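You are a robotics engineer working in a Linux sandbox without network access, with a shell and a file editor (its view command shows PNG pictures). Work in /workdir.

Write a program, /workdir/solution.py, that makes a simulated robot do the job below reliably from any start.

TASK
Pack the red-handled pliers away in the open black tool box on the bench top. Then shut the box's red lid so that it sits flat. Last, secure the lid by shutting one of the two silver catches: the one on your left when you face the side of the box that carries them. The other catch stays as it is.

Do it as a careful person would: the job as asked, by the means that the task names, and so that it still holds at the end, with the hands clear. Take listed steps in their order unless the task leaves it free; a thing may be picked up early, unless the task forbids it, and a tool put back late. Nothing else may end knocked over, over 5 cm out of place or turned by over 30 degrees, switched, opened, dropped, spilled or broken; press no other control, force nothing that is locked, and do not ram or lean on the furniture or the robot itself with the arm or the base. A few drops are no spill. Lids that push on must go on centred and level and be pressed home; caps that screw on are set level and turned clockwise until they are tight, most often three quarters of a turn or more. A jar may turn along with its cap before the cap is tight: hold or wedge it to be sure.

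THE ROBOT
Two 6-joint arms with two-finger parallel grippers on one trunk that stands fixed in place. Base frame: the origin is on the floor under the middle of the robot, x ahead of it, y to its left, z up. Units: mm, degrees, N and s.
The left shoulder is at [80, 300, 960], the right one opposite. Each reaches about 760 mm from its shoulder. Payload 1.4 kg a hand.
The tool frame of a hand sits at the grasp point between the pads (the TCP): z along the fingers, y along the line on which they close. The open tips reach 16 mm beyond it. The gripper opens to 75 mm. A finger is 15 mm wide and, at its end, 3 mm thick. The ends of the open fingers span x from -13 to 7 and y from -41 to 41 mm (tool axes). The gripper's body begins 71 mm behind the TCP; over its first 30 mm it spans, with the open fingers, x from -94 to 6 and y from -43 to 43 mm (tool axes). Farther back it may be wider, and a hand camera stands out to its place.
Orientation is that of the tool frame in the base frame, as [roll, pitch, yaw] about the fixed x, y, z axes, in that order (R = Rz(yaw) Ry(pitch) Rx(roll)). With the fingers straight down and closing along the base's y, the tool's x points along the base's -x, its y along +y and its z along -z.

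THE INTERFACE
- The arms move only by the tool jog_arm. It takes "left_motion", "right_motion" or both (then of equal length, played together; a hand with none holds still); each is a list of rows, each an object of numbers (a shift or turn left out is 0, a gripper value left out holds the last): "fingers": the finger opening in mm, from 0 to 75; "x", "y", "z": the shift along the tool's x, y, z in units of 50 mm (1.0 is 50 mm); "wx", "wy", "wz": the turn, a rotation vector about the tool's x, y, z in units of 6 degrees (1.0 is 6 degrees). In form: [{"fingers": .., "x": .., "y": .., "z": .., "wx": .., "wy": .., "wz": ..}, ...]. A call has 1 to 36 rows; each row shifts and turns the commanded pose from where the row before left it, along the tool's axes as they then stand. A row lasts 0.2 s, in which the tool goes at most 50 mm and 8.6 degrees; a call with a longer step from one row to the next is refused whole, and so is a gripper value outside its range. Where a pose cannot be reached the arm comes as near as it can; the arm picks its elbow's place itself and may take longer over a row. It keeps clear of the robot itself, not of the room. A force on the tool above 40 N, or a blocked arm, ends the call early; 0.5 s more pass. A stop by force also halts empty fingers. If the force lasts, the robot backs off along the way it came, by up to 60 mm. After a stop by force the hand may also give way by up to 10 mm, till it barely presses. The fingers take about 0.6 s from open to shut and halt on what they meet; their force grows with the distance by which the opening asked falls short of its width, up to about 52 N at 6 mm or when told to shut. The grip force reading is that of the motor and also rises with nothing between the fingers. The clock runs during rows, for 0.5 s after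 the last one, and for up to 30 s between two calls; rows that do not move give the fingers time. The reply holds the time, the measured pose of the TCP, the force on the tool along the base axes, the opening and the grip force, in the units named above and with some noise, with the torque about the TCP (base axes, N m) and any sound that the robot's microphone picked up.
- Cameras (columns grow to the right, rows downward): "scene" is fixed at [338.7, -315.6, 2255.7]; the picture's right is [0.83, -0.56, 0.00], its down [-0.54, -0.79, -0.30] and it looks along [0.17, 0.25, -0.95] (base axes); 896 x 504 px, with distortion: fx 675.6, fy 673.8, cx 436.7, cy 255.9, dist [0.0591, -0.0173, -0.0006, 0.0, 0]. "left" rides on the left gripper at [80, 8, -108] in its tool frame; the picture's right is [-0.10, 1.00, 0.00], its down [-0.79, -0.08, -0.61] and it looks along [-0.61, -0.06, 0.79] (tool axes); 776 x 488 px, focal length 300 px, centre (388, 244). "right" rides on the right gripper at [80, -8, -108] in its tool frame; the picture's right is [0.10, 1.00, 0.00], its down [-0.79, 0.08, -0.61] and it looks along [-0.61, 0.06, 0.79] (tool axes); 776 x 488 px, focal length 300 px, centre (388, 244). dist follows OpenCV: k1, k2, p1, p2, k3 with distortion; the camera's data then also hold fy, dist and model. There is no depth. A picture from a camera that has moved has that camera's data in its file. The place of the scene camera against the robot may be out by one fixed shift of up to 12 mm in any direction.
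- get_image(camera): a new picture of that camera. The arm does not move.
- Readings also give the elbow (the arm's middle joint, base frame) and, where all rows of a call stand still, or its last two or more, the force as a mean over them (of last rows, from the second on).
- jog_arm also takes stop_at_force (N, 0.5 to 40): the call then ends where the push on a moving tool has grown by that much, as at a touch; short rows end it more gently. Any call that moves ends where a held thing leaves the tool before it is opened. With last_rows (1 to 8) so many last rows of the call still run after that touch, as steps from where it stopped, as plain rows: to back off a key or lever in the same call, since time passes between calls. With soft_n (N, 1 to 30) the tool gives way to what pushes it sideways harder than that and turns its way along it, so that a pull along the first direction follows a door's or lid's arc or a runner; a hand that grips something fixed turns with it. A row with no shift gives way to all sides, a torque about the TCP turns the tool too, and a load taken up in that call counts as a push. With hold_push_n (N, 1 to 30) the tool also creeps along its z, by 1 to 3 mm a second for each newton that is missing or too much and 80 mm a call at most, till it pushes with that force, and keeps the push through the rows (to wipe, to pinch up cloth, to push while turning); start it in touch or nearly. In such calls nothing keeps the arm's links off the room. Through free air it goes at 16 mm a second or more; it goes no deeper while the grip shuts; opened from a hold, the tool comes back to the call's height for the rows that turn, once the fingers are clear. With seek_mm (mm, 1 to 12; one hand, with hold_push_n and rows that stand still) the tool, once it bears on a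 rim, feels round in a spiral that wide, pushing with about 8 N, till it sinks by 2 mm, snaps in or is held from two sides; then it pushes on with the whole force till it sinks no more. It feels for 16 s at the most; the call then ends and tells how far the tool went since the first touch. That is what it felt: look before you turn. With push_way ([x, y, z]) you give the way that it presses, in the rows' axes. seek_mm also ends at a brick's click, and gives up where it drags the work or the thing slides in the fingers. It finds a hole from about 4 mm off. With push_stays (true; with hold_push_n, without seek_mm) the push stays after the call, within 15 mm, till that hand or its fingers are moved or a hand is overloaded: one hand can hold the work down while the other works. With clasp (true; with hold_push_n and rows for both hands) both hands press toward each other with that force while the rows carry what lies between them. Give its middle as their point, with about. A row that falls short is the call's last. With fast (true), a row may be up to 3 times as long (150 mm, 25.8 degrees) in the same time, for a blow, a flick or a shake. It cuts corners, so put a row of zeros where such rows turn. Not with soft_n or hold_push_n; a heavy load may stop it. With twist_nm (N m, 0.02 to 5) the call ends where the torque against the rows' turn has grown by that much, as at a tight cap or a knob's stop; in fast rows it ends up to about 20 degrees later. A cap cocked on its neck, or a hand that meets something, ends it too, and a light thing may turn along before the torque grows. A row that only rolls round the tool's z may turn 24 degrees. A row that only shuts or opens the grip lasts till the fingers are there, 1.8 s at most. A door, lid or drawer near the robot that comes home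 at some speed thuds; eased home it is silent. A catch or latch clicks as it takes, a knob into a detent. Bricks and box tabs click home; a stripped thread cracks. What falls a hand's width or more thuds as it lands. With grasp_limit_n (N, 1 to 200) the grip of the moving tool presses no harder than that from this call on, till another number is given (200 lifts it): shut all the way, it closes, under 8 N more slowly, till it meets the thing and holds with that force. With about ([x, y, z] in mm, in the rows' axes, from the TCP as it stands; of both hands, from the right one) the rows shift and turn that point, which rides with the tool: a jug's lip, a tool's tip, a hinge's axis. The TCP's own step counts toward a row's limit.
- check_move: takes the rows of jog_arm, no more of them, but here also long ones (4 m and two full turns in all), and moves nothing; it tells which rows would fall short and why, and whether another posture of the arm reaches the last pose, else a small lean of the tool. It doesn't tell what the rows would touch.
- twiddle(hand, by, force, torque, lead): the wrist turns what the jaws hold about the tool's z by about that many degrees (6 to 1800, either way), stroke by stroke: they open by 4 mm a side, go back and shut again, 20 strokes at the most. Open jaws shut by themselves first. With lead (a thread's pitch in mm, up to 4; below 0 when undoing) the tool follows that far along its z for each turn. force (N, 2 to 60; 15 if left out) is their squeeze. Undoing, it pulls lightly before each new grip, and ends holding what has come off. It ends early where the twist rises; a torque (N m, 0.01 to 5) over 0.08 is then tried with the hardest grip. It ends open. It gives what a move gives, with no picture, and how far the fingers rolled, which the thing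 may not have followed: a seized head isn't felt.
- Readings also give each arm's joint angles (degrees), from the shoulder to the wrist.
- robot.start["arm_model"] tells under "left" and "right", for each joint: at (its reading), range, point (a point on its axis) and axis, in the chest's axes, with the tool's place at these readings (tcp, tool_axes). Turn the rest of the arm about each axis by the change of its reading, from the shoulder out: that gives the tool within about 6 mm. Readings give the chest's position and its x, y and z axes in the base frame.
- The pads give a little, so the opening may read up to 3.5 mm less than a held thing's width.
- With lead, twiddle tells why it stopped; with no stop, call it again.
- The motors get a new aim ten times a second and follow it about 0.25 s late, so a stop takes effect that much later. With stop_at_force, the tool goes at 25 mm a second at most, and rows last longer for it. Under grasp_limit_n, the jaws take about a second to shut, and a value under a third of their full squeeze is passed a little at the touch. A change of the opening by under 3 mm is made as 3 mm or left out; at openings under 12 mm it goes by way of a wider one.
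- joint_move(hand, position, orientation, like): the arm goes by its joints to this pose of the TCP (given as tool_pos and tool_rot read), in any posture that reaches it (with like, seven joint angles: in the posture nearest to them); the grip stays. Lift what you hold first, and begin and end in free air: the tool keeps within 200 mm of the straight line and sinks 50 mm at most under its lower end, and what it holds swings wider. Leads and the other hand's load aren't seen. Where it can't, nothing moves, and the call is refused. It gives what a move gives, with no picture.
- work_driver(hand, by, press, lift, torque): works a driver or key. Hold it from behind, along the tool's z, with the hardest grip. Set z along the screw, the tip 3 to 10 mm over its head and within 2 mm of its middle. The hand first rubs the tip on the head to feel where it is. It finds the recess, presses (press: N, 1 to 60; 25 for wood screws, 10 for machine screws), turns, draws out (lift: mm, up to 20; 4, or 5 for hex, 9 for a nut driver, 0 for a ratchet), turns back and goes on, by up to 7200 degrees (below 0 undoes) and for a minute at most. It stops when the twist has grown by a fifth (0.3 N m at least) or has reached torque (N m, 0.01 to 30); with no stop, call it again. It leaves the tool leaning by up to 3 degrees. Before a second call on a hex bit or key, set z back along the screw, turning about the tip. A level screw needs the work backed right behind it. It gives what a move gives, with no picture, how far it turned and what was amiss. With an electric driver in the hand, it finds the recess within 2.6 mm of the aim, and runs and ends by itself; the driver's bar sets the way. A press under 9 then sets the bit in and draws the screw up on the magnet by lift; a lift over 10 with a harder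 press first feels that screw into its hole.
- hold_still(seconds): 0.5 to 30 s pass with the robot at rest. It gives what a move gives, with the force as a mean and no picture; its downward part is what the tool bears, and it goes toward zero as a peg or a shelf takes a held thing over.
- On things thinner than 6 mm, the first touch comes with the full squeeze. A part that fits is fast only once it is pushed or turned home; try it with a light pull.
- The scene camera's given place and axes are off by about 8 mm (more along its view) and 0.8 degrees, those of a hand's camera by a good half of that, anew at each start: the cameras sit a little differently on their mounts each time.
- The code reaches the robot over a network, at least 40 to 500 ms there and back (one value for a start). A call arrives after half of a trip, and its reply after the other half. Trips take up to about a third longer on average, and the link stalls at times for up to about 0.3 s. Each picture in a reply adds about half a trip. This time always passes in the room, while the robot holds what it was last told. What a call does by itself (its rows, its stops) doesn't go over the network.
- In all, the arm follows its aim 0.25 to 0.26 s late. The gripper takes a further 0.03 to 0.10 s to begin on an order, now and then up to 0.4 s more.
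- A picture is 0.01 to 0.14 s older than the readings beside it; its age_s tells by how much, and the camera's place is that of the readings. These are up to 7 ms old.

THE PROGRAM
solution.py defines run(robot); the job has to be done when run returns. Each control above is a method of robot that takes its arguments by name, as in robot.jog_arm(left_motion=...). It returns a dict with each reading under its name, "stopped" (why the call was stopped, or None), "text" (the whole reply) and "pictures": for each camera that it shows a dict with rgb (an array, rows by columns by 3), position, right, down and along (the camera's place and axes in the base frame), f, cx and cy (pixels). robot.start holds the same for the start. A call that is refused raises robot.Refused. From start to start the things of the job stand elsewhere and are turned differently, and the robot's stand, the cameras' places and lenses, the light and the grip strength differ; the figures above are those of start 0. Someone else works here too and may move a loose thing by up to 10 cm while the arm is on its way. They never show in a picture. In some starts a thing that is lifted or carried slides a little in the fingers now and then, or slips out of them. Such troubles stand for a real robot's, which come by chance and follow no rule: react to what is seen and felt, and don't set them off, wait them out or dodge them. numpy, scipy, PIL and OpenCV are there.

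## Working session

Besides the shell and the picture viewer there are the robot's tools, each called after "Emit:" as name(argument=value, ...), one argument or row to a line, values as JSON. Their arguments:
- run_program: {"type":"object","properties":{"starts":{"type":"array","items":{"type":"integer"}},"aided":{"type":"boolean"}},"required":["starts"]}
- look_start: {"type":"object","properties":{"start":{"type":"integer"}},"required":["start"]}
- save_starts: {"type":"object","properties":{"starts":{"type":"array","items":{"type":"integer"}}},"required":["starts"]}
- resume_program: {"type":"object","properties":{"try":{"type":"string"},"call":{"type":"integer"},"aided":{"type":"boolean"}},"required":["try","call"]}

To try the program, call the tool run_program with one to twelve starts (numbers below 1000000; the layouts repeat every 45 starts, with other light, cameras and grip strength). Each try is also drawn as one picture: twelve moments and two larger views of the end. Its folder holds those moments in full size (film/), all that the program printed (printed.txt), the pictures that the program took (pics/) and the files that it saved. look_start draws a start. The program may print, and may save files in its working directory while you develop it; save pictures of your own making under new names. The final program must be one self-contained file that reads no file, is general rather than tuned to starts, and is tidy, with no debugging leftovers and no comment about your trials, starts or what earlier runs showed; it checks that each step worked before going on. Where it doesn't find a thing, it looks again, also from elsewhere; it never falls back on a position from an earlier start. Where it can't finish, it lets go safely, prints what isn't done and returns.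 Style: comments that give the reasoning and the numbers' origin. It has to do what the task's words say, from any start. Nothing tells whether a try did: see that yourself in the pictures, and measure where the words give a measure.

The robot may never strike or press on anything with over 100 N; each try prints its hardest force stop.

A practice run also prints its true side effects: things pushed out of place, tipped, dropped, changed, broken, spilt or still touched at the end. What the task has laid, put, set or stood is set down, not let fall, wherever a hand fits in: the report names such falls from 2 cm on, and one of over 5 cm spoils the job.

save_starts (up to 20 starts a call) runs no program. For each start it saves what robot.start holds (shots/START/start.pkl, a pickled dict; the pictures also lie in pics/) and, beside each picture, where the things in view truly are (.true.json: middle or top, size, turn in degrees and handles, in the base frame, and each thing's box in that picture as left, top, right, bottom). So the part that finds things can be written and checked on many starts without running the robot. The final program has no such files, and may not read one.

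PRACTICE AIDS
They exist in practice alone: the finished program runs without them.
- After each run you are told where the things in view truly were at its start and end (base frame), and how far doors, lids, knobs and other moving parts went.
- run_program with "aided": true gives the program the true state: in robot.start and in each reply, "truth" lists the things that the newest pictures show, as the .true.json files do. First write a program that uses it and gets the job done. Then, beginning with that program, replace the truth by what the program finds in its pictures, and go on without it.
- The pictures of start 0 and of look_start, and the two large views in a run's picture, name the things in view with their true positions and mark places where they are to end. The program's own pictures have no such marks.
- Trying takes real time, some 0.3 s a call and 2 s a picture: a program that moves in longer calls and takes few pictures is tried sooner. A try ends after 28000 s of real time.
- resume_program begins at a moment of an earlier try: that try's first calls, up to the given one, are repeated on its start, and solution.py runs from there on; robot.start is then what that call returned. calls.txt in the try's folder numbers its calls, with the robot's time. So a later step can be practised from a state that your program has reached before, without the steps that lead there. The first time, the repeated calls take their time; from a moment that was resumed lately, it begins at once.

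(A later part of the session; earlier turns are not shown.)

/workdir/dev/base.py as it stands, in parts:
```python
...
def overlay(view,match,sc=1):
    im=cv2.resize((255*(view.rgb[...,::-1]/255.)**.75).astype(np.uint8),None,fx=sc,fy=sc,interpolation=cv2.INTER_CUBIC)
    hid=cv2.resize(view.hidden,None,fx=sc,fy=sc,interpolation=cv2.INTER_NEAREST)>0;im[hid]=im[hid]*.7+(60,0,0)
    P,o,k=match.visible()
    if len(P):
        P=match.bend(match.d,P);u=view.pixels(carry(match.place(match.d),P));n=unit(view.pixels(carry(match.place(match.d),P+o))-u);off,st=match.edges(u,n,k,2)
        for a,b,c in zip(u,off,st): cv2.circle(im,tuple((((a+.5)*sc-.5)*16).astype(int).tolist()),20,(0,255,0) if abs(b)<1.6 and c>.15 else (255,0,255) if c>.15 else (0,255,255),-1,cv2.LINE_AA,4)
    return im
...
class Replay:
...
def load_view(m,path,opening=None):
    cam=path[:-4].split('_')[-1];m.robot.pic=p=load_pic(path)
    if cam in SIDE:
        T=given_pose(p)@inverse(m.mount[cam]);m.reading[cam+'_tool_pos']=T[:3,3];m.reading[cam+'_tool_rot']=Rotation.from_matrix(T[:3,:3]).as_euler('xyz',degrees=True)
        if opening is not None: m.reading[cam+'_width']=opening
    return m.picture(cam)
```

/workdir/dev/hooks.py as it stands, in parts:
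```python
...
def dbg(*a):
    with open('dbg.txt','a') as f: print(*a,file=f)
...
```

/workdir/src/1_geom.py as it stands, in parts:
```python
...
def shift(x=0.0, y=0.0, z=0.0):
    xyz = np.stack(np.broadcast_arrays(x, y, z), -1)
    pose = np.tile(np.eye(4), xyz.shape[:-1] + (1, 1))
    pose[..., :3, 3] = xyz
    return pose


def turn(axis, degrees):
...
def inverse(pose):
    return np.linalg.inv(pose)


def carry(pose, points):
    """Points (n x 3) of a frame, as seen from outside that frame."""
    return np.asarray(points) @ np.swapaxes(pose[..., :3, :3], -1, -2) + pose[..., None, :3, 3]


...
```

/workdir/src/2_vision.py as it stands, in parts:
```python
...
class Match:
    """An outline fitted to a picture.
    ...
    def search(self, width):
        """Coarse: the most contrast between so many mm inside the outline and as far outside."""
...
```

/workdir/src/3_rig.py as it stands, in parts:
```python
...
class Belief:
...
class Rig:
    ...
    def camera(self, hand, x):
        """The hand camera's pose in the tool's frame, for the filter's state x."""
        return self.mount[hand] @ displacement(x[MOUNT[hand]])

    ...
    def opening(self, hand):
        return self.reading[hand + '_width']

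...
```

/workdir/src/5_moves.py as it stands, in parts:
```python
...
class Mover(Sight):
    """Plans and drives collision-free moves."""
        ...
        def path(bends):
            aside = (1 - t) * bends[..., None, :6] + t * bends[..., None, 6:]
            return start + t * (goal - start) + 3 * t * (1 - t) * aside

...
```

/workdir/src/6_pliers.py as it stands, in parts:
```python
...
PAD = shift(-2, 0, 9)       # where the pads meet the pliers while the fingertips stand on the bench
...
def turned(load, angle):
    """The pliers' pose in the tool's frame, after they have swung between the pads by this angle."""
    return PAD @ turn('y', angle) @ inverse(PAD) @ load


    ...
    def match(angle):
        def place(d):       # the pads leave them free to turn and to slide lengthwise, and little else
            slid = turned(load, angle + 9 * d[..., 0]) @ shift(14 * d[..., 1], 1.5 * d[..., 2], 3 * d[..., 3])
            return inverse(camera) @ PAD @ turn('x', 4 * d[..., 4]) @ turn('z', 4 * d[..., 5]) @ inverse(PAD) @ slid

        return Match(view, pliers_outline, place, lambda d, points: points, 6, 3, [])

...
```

View /tmp/m.png

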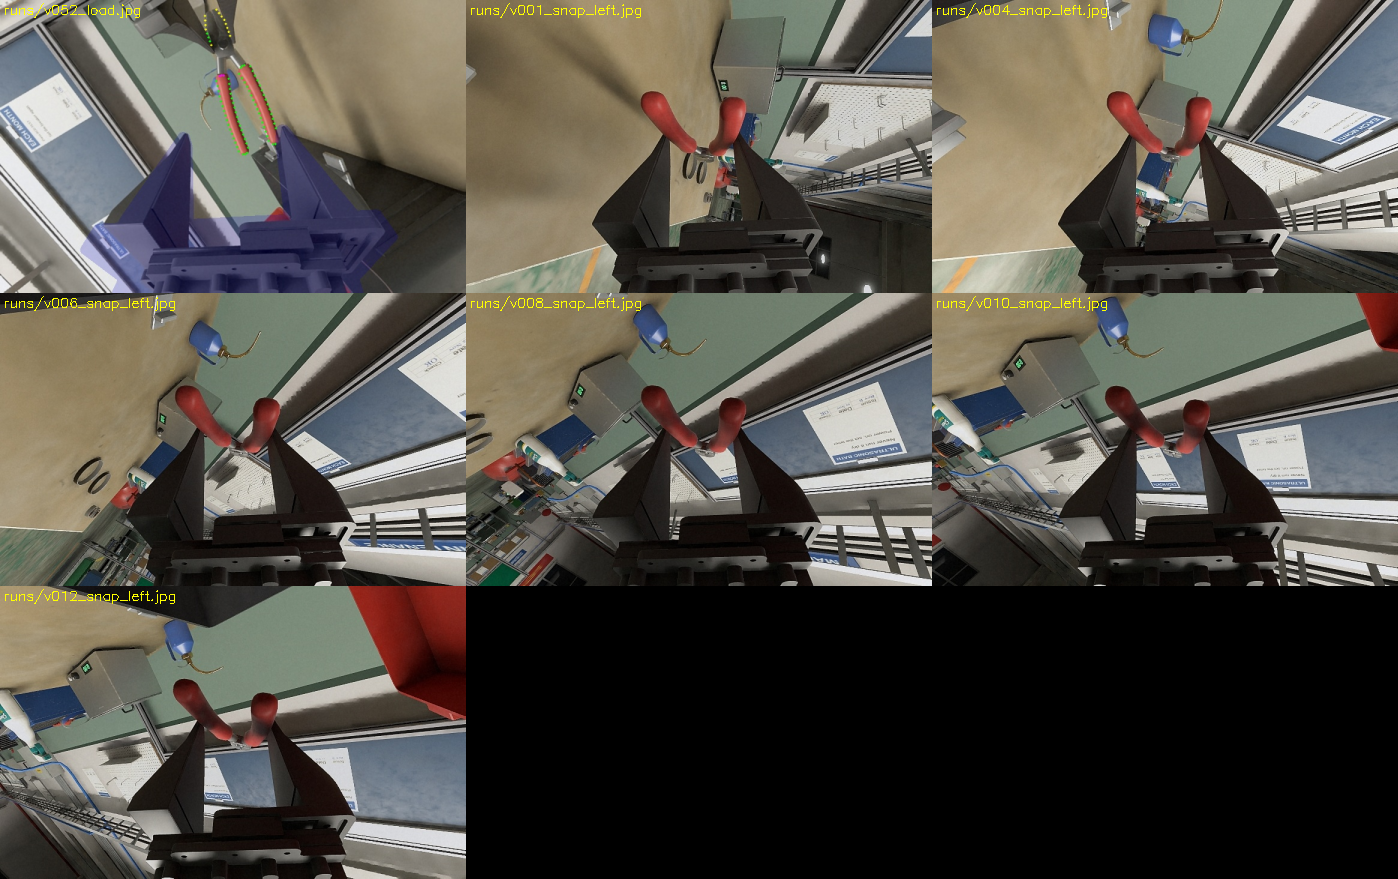

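```bash
cd /workdir && sed -n 40,60p dev/base.py; ls runs/056_start97/pics | head -30; cat src/2_vision.py | sed -n 1,259p
```

```text
    cam=path[:-4].split('_')[-1];m.robot.pic=p=load_pic(path)
    if cam in SIDE:
        T=given_pose(p)@inverse(m.mount[cam]);m.reading[cam+'_tool_pos']=T[:3,3];m.reading[cam+'_tool_rot']=Rotation.from_matrix(T[:3,:3]).as_euler('xyz',degrees=True)
        if opening is not None: m.reading[cam+'_width']=opening
    return m.picture(cam)
085_scene.json
085_scene.png
086_left.json
086_left.png
087_scene.json
087_scene.png
089_left.json
089_left.png
091_left.json
091_left.png
094_left.json
094_left.png
096_left.json
096_left.png
098_left.json
098_left.png


# ---------------------------------------------------------------- pictures

DARK, RED, GREY = 0, 1, 2


def given_pose(picture):
    pose = shift(*picture['position'])
    axes = np.column_stack([picture['right'], picture['down'], picture['along']])
    pose[:3, :3] = Rotation.from_matrix(axes).as_matrix()
    return pose


class View:
    """A picture, with maps of its darkness, redness and greyness and of where the robot hides things."""

    def __init__(self, picture):
        self.given = given_pose(picture)
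        self.pose = self.given
        self.focal = np.array([picture['f'], picture.get('fy', picture['f'])], float)
        self.centre = np.array([picture['cx'], picture['cy']], float)
        self.distortion = np.array(picture.get('dist', np.zeros(5)), float)
        self.rgb = cv2.GaussianBlur(np.asarray(picture['rgb'], np.float32), (0, 0), 0.7)
        red, green, blue = np.moveaxis(self.rgb, -1, 0)
        # The maps are ratios, so the exposure drops out. The wooden bench stays under
        # a redness of about 0.12; the lid and the handles lie near 0.4.
        redness = np.clip(((red - green) / (red + green + 15) - 0.12) / 0.3, 0, 1)
        self.maps = np.stack([-np.log(red + 15), redness, 2 * (blue - red) / (blue + red + 15)])
        self.hidden = np.zeros(red.shape, np.uint8)

    def pixels(self, points):
        """Pixels of points that are given in the camera's frame."""
        k1, k2, p1, p2, k3 = self.distortion
        x, y = np.moveaxis(np.clip(points[..., :2] / np.maximum(points[..., 2:], 5), -3, 3), -1, 0)
        r2 = np.minimum(x * x + y * y, 2)
        gain = 1 + k1 * r2 + k2 * r2 ** 2 + k3 * r2 ** 3
        bent = [x * gain + 2 * p1 * x * y + p2 * (r2 + 2 * x * x), y * gain + 2 * p2 * x * y + p1 * (r2 + 2 * y * y)]
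        return np.stack(bent, -1) * self.focal + self.centre

    def project(self, points):
        return self.pixels(carry(inverse(self.pose), points))

    def on_level(self, pixels, height):
        """Where the rays of these pixels meet a level plane."""
        matrix = np.array([[self.focal[0], 0, self.centre[0]], [0, self.focal[1], self.centre[1]], [0, 0, 1]])
        flat = cv2.undistortPoints(np.asarray(pixels, float).reshape(-1, 1, 2), matrix, self.distortion)[:, 0]
        rays = np.c_[flat, np.ones(len(flat))] @ self.pose[:3, :3].T
        return self.pose[:3, 3] + rays * (height - self.pose[2, 3]) / np.minimum(rays[:, 2:], -1e-3)

    def hide(self, points, margin):
        """Mark the convex hull of these points, and so many pixels round it, as hidden."""
        local = carry(inverse(self.pose), points)
        local = local[local[:, 2] > 15]
        if len(local) > 2:
            hull = cv2.convexHull(self.pixels(local).astype(np.int32))
            cv2.fillConvexPoly(self.hidden, hull, 1)
            cv2.polylines(self.hidden, [hull], True, 1, 2 * margin)

    def hide_balls(self, centres, radii, margin):
        spokes = np.vstack([np.eye(3), -np.eye(3), 0.58 * corners((-1, -1, -1), (1, 1, 1))])
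        self.hide((centres[:, None] + radii[:, None, None] * spokes).reshape(-1, 3), margin)

    def shows(self, pixels):
        rows, columns = self.hidden.shape
        inside = ((pixels > 3) & (pixels < (columns - 4, rows - 4))).all(-1)
        column, row = np.moveaxis(np.where(inside[..., None], pixels, 0).astype(int), -1, 0)
        return inside & (self.hidden[row, column] == 0)


def corners(low, high):
    return np.array([(x, y, z) for x in (low[0], high[0]) for y in (low[1], high[1]) for z in (low[2], high[2])], float)


def sample(maps, kind, pixels):
    where = [np.broadcast_to(kind, pixels.shape[:-1]), pixels[..., 1], pixels[..., 0]]
    return ndimage.map_coordinates(maps, where, order=1, mode='nearest')


def behind(eye, points, frame, low, high):
    """Which points a block hides from the eye."""
    eye, points = carry(inverse(frame), eye[None]), carry(inverse(frame), points)
    ray = points - eye + 1e-9
    a, b = (np.array(low) - eye) / ray, (np.array(high) - eye) / ray
    return np.maximum(np.minimum(a, b).max(-1), 0) < np.minimum(np.maximum(a, b).min(-1), 1)


def shell_edges(bottom, top, wider=0.0):
    """Points on the edges of the box's rounded 400 x 208 shell: (place, direction, two face normals)."""
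    radius, up = 14, np.array([0, 0, 1.0])
    angles = np.radians(np.concatenate([90 * k + np.linspace(0, 90, 5) for k in range(4)]))
    ring = np.repeat([(1, 1, 0), (-1, 1, 0), (-1, -1, 0), (1, -1, 0)], 5, 0) * (199 - radius, 103.5 + wider - radius, 0)
    ring = ring + radius * np.c_[np.cos(angles), np.sin(angles), 0 * angles] + (0, wider, 0)
    sides = unit(np.cross(np.roll(ring, -1, 0) - ring, up))
    edges = []
    for i, (a, b) in enumerate(zip(ring, np.roll(ring, -1, 0))):
        for start, end, face in ((a + bottom * up, b + bottom * up, -up), (a + top * up, b + top * up, up),
                                 (a + bottom * up, a + top * up, sides[i - 1])):
            count = int(round(length(end - start) / 10))
            edges += [(start + (end - start) * (k + 0.5) / count, unit(end - start), sides[i], face)
                      for k in range(count)]
    return np.array(edges)


BODY_EDGES, LID_EDGES = shell_edges(1.3, RIM - 0.8), shell_edges(RIM, LID_TOP - 0.3, 1.2)
# The keepers and a lip break the lid's free edge, so that stretch is left out.
LID_EDGES = LID_EDGES[(np.abs(LID_EDGES[:, 0] - (0, -104, RIM)) > (140, 2, 2)).any(1)]


def box_outline(eye, lid_angle):
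    """The outlines of the dark body and the red lid, as seen from a point of the box's frame.

    An outline is (points, unit vectors that lead out of it, the map in which it shows)."""
    body = (np.eye(4), (-198, -102, 2), (198, 102, RIM - 2))
    lid = (lid_frame(lid_angle), (-198, -102, RIM + 2), (198, 102, LID_TOP - 2))
    parts = []
    for edges, frame, screen, kind in ((BODY_EDGES, body[0], lid, DARK), (LID_EDGES, lid[0], body, RED)):
        points = carry(frame, edges[:, 0])
        along, face_a, face_b = np.moveaxis(edges[:, 1:] @ frame[:3, :3].T, 1, 0)
        sight = eye - points
        keep = ((face_a * sight).sum(1) * (face_b * sight).sum(1) < 0) & ~behind(eye, points, *screen)
        keep &= length(points[:, 1:] - HINGE) > 14      # there the two parts run into each other
        if kind == DARK:        # against the lid the body is no darker in every light
            keep &= ~behind(eye, eye + 3 * (points - eye), *screen)
        out = unit(np.cross(along, sight))
        out *= np.sign((out * (face_a + face_b)).sum(1))[:, None]
        parts.append((points[keep], out[keep], np.full(keep.sum(), kind)))
    return [np.concatenate(column) for column in zip(*parts)]


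def pliers_outline(eye):
    """The outline of the pliers' two red handles and grey head, as seen from a point of their frame."""
    x = np.linspace(-80, 10, 16)
    y, radius = np.interp(x, [-80, -45, -10, 10], [20.3, 20.7, 18.3, 14.7]), np.interp(x, [-80, 0, 10], [6.3, 7, 7.7])
    points, outs = [], []
    for side in (-1, 1):
        axis = np.c_[x, side * y, 0 * x]
        sight = unit(eye - axis)
        across = unit(np.cross(np.gradient(axis, axis=0), sight))
        lengthwise = np.cross(sight, across)
        for k, out in [(slice(None), across), (slice(None), -across),
                       ([0] * 3, unit(-lengthwise[0] + np.outer([-0.5, 0, 0.5], across[0]))),
                       ([-1] * 3, 0.7 * unit(lengthwise[-1] + np.outer([-0.5, 0, 0.5], across[-1])))]:
            points.append(axis[k] + out * radius[k, None])
            outs.append(unit(out))
    kinds = np.r_[np.full(sum(map(len, points)), RED), np.full(16, GREY)]
    x = np.linspace(50, 82, 8)
    for side in (-1, 1):                # the jaws' flanks mirror the bench, so only their face shows grey
        points.append(np.c_[x, side * np.interp(x, [68, 86], [12, 6]), np.full(8, 5.5 * np.sign(eye[2]))])
        outs.append(np.tile((0, side, 0), (8, 1)))
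    return np.vstack(points), np.vstack(outs), kinds


def fingers_outline(opening):
    """The outline of the fingers as their own camera sees it, in the tool's frame."""
    profile = np.array([(-46.2, 0, -45), (-15.6, 0, 3.7), (-3.9, 0, 16), (6, 0, 16),
                        (6, 3, 16), (6, 7.2, -9.9), (6.3, 21.6, -45)])
    pieces = [(a + (b - a) * (k + 0.5) / count, b - a)
              for a, b, count in zip(profile, profile[1:], (10, 4, 3, 3, 8, 8)) for k in range(count)]

    def outline(eye):
        points, outs = [], []
        for side in (-1, 1):
            place, along = np.moveaxis((np.array(pieces) + [(0, opening / 2, 0), (0, 0, 0)]) * (1, side, 1), 1, 0)
            points.append(place)
            outs.append(side * unit(np.cross(eye - place, along)))
        return np.vstack(points), np.vstack(outs), np.full(2 * len(pieces), DARK)

    return outline


class Match:
    """An outline fitted to a picture.

    place(d) gives the thing's pose in the camera's frame for so many parameters d, each
    expected to be 0 give or take 1; bend(d, points) gives its shape. The result is d, what the edges
    alone tell about it (information), and how many of the outline's visible points found an edge."""

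    def __init__(self, view, outline, place, bend, count, width, screens):
        self.view, self.outline, self.place, self.bend, self.screens = view, outline, place, bend, screens
        self.d = np.zeros(count)
        self.information, self.found, self.share, self.seen = np.zeros((count, count)), 0, 0.0, 0
        if self.search(width):
            self.refine()

    @property
    def quality(self):
        return self.found * self.share

    def visible(self):
        pose = self.place(self.d)
        points, out, kind = self.outline(inverse(pose)[:3, 3])
        local = carry(pose, self.bend(self.d, points))
        keep = (local[:, 2] > 30) & self.view.shows(self.view.pixels(local))
        for block in self.screens:
            keep &= ~behind(self.view.pose[:3, 3], carry(self.view.pose, local), *block)
        return points[keep], out[keep], kind[keep]

    def search(self, width):
        """Coarse: the most contrast between so many mm inside the outline and as far outside."""
        points, out, kind = self.visible()
        if len(points) < 12:
            return False
        scale = self.view.focal[0] / np.median(carry(self.place(self.d), points)[:, 2])

        def best(width, centre, extent):
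            maps = np.stack([cv2.GaussianBlur(m, (0, 0), np.clip(0.6 * width * scale, 1, 9)) for m in self.view.maps])

            def contrast(d):
                poses, bent = self.place(d), self.bend(d, points)
                inner, outer = (self.view.pixels(carry(poses, bent + s * width * out)) for s in (-1, 1))
                step = np.clip(sample(maps, kind, inner) - sample(maps, kind, outer), -0.3, 0.6)
                return (step * np.where(kind == RED, 1.5, 1)).sum(-1) - 0.3 * (d * d).sum(-1)

            return maximise(contrast, centre - extent, centre + extent, 200, 8)

        # A wide band finds the outline from farther off, but other things can mislead it.
        tries = best(width, self.d, 2.5), best(width, best(2.5 * width, self.d, 3)[0], 0.8)
        self.d = max(tries, key=lambda found: found[1])[0]
        return True

    def refine(self):
        """Fine: robust least squares on the strongest edge across each point of the outline."""
        for span in (9, 6, 4, 3, 3, 2):
            points, out, kind = self.visible()
            if len(points) < 12:
                return

            def at(d, aside=0):
                return self.view.pixels(carry(self.place(d), self.bend(d, points) + aside))

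            pixels = at(self.d)
            normal = unit(at(self.d, out) - pixels)
            offset, strength = self.edges(pixels, normal, kind, span)
            slope = slopes(lambda d: (at(d) * normal).sum(-1), self.d, 0.01)
            step = 0 * self.d
            for _ in range(6):      # neighbouring points err alike, so each counts as 2 pixels uncertain
                weight = (strength > 0.15) / (1 + ((offset - slope @ step) * 3 / span) ** 2) ** 2 / 4
                self.information = slope.T @ (slope * weight[:, None])
                step = np.linalg.solve(self.information + np.eye(len(step)), slope.T @ (weight * offset) - self.d)
            self.d = self.d + step
        hits = (strength > 0.15) & (np.abs(offset) < 1.6)
        self.found, self.seen, self.share = hits.sum(), len(hits), hits.mean()

    def edges(self, pixels, normal, kind, span):
        offsets = np.arange(-span - 1, span + 1.1, 0.5)
        values = sample(self.view.maps, kind[:, None], pixels[:, None] + offsets[:, None] * normal[:, None])
        drop, offsets = values[:, :-4] - values[:, 4:], offsets[2:-2]
        i = np.clip((drop * (1 - 0.4 * (offsets / span) ** 2)).argmax(1), 1, len(offsets) - 2)
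        a, b, c = (drop[np.arange(len(i)), i + k] for k in (-1, 0, 1))
        return offsets[i] + 0.5 * np.clip((c - a) / (2 * np.maximum(2 * b - a - c, 1e-6)), -1, 1), b


def red_patches(view):
    """The pixels of each visible red patch, the largest first."""
    red = (view.maps[RED] > 0.5) & (view.hidden == 0)
    _, labels, stats, _ = cv2.connectedComponentsWithStats(red.astype(np.uint8))
    order = 1 + np.argsort(-stats[1:, cv2.CC_STAT_AREA])
    return [np.argwhere(labels == k)[:, ::-1] for k in order[:12] if stats[k, cv2.CC_STAT_AREA] >= 25]
```

```bash
cd /workdir && cat > dev/t74.py <<'EOF'
exec(open('/workdir/dev/base.py').read())
def load_state2(f):
    d,x,c,extra=pickle.load(open(f,'rb'));m=Mover.__new__(Mover);m.__dict__.update(d);m.belief=Belief(x,c);m.robot=Replay();return m
def depth(m,path,hand,opening):
    view=load_view(m,path,opening);load=m.load[hand];camera=m.camera(hand,m.belief.x)
    def place(d):
        slid=turned(load,9*d[...,0])@shift(8*d[...,1],1.5*d[...,2],5*d[...,3])
        return inverse(camera)@PAD@turn('x',6*d[...,4])@turn('z',6*d[...,5])@inverse(PAD)@slid
    mt=Match(view,pliers_outline,place,lambda d,p:p,6,3,[]);L=camera@place(mt.d)
    out=[]
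    for s in(-1,1):
        a=carry(L,[(x,s*20,0) for x in np.linspace(-80,10,91)]);k=np.abs(a[:,0]+2).argmin();out.append((k-80,a[k].round(1).tolist()))
    return mt,out
if __name__=='__main__':
  m=load_state2('runs/055_start97/state_63.pkl');ims=[]
  print('planned',[carry(m.load['left'],[(-32,s*20,0)]) for s in (-1,1)])
  for p in sorted(glob.glob('runs/056_start97/pics/*left.png')):
    mt,out=depth(m,p,'left',52.3);print(p[-12:],int(mt.found),mt.seen,out);ims.append(overlay(mt.view,mt,2)[280:660,560:1060])
  cv2.imwrite('/tmp/m.png',np.vstack([np.hstack(ims[:3]),np.hstack(ims[3:6])]))
EOF
python3 dev/t74.py
```

```text
planned [array([[ -2., -20.,   5.]]), array([[-2., 20.,  5.]])]
086_left.png 54 79 [(np.int64(-18), [-2.2, -19.1, 19.6]), (np.int64(-24), [-1.6, 20.3, 10.3])]
089_left.png 49 80 [(np.int64(-22), [-2.2, -18.6, 19.1]), (np.int64(-26), [-1.6, 21.1, 12.5])]
091_left.png 47 79 [(np.int64(-27), [-2.0, -18.1, 18.2]), (np.int64(-31), [-2.3, 21.2, 9.9])]
094_left.png 48 78 [(np.int64(-28), [-2.0, -18.5, 17.4]), (np.int64(-32), [-2.0, 21.1, 10.5])]
096_left.png 44 78 [(np.int64(-23), [-2.0, -18.1, 17.7]), (np.int64(-24), [-2.0, 21.4, 11.3])]
098_left.png 42 79 [(np.int64(-29), [-1.8, -17.7, 17.9]), (np.int64(-32), [-2.3, 21.6, 10.0])]
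```

View /tmp/m.png

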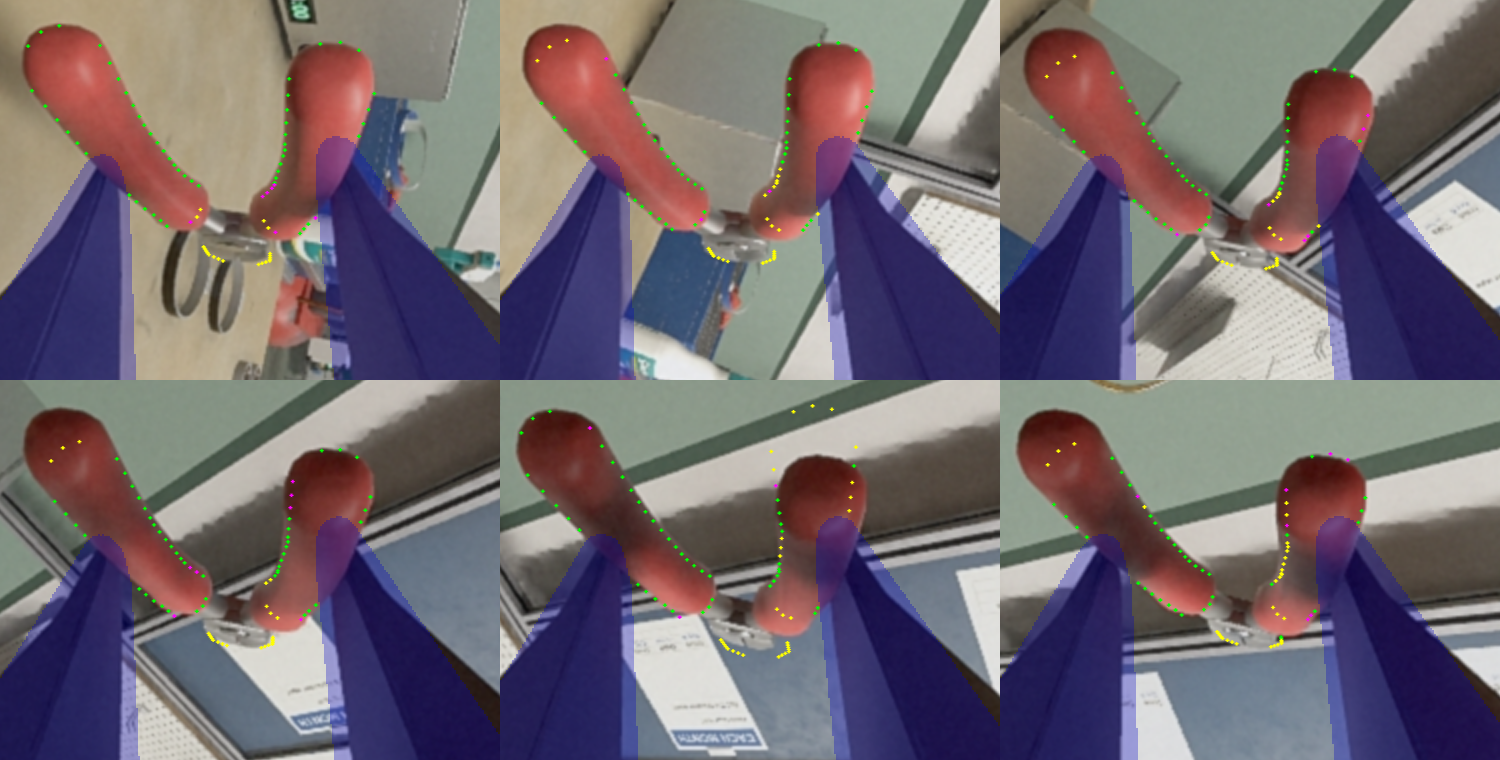

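```bash
cd /workdir && cat > dev/t75.py <<'EOF'
__name__='x';exec(open('/workdir/dev/t74.py').read())
import re
pat=sys.argv[1]
for f in sorted(glob.glob(f'runs/{pat}_*/dbg.txt')):
    d=os.path.dirname(f);L=open(f).read().split('\n')
    for i,l in enumerate(L):
        mm=re.match(r'== lay_down #(\d+) (\w+)',l)
        if not mm: continue
        nx=next((x for x in L[i+1:i+8] if 'see_swing' in x),None)
        if not nx or 'False' not in nx: continue
        n=int(re.search(r'#(\d+)',nx).group(1));hand=mm.group(2)
        pics=[p for p in glob.glob(f'{d}/pics/*_{hand}.png')]
        calls=open(f'{d}/calls.txt').read().split('\n');k=sum('get_image' in c for c in calls[:n])
        allp=sorted(p for p in glob.glob(f'{d}/pics/*.png') if '/000_' not in p)
        if k>len(allp) or hand not in allp[k-1]: print(d,'no pic');continue
        m=load_state2(f'{d}/state_{mm.group(1)}.pkl');gx=inverse(m.load[hand])[0,3]
        view=load_view(m,allp[k-1],m.opening(hand));load=m.load[hand];camera=m.camera(hand,m.belief.x)
        def place(d):
            slid=turned(load,9*d[...,0])@shift(8*d[...,1],1.5*d[...,2],5*d[...,3])
            return inverse(camera)@PAD@turn('x',6*d[...,4])@turn('z',6*d[...,5])@inverse(PAD)@slid
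        mt=Match(view,pliers_outline,place,lambda d,p:p,6,3,[]);Lm=camera@place(mt.d)
        w=20 if gx<0 else 8;out=[]
        for P in (load,Lm):
          for s in(-1,1):
            a=carry(P,[(x,s*w,0) for x in np.linspace(-80,86,167)]);out.append(a[np.abs(a[:,0]+2).argmin(),2])
        print(d[5:],hand,'x %.0f'%gx,'fit',int(mt.found),mt.seen,'plan z %.0f'%out[0],'seen z %.0f %.0f'%(out[2],out[3]),'turn %.0f'%(9*mt.d[0]),flush=True)
EOF
python3 dev/t75.py '04[239]' > /tmp/a.txt & python3 dev/t75.py '05[05]' > /tmp/b.txt; wait; cat /tmp/a.txt /tmp/b.txt | sort -k2,2 -k4,4n
```

```text
049_start53 left x -37 fit 37 78 plan z 5 seen z 7 7 turn -2
049_start60 left x -37 fit 30 75 plan z 5 seen z 4 6 turn 3
050_start58 left x -37 fit 23 73 plan z 5 seen z 2 0 turn 5
050_start63 left x -37 fit 19 63 plan z 5 seen z -10 -5 turn 4
050_start67 left x -37 fit 35 75 plan z 5 seen z 0 5 turn -3
055_start91 left x -37 fit 26 74 plan z 5 seen z 5 6 turn 1
055_start96 left x -37 fit 43 75 plan z 5 seen z 5 5 turn 3
049_start19 left x -27 fit 14 70 plan z 5 seen z 7 7 turn 12
050_start64 left x -27 fit 18 66 plan z 5 seen z 12 14 turn 10
050_start66 left x -27 fit 20 66 plan z 5 seen z -0 1 turn -3
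055_start109 left x -27 fit 14 73 plan z 5 seen z 11 12 turn 8
049_start55 left x 44 fit 36 52 plan z 5 seen z 9 9 turn 0
049_start57 left x 44 fit 37 57 plan z 5 seen z 4 5 turn 1
043_start59 left x 53 fit 30 48 plan z 5 seen z 5 5 turn -5
049_start48 left x 54 fit 11 22 plan z 5 seen z 5 6 turn 2
050_start62 left x 54 fit 31 39 plan z 5 seen z 5 5 turn -1
050_start72 left x 54 fit 17 22 plan z 5 seen z 7 7 turn 0
050_start74 left x 54 fit 17 21 plan z 5 seen z 4 4 turn -1
055_start98 left x 54 fit 21 24 plan z 5 seen z 5 5 turn -0
043_start3 left x 63 fit 16 23 plan z 5 seen z 4 3 turn -2
043_start48 left x 63 fit 8 23 plan z 5 seen z 4 4 turn 1
050_start73 right x -54 fit 42 77 plan z 9 seen z 14 14 turn -0
049_start16 right x -53 fit 38 78 plan z 9 seen z 13 11 turn 2
050_start61 right x -53 fit 36 79 plan z 9 seen z 13 12 turn 1
050_start71 right x -53 fit 44 77 plan z 9 seen z 12 13 turn -1
055_start94 right x -53 fit 42 77 plan z 9 seen z 11 11 turn 1
049_start2 right x -32 fit 43 81 plan z 9 seen z 13 16 turn -2
055_start92 right x -32 fit 53 82 plan z 9 seen z 15 15 turn -1
049_start54 right x -19 fit 27 67 plan z 9 seen z 7 10 turn 6
049_start0 right x 54 fit 33 73 plan z 13 seen z 16 14 turn -0
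055_start113 right x 57 fit 19 65 plan z 8 seen z 9 9 turn -3
055_start114 right x 57 fit 18 29 plan z 9 seen z 9 10 turn 3
055_start90 right x 57 fit 0 0 plan z 9 seen z 4 4 turn 11
043_start15 right x 65 fit 26 35 plan z 9 seen z 12 11 turn 2
043_start60 right x 65 fit 19 27 plan z 9 seen z 10 10 turn 1
043_start69 right x 65 fit 30 40 plan z 9 seen z 10 8 turn 4
```

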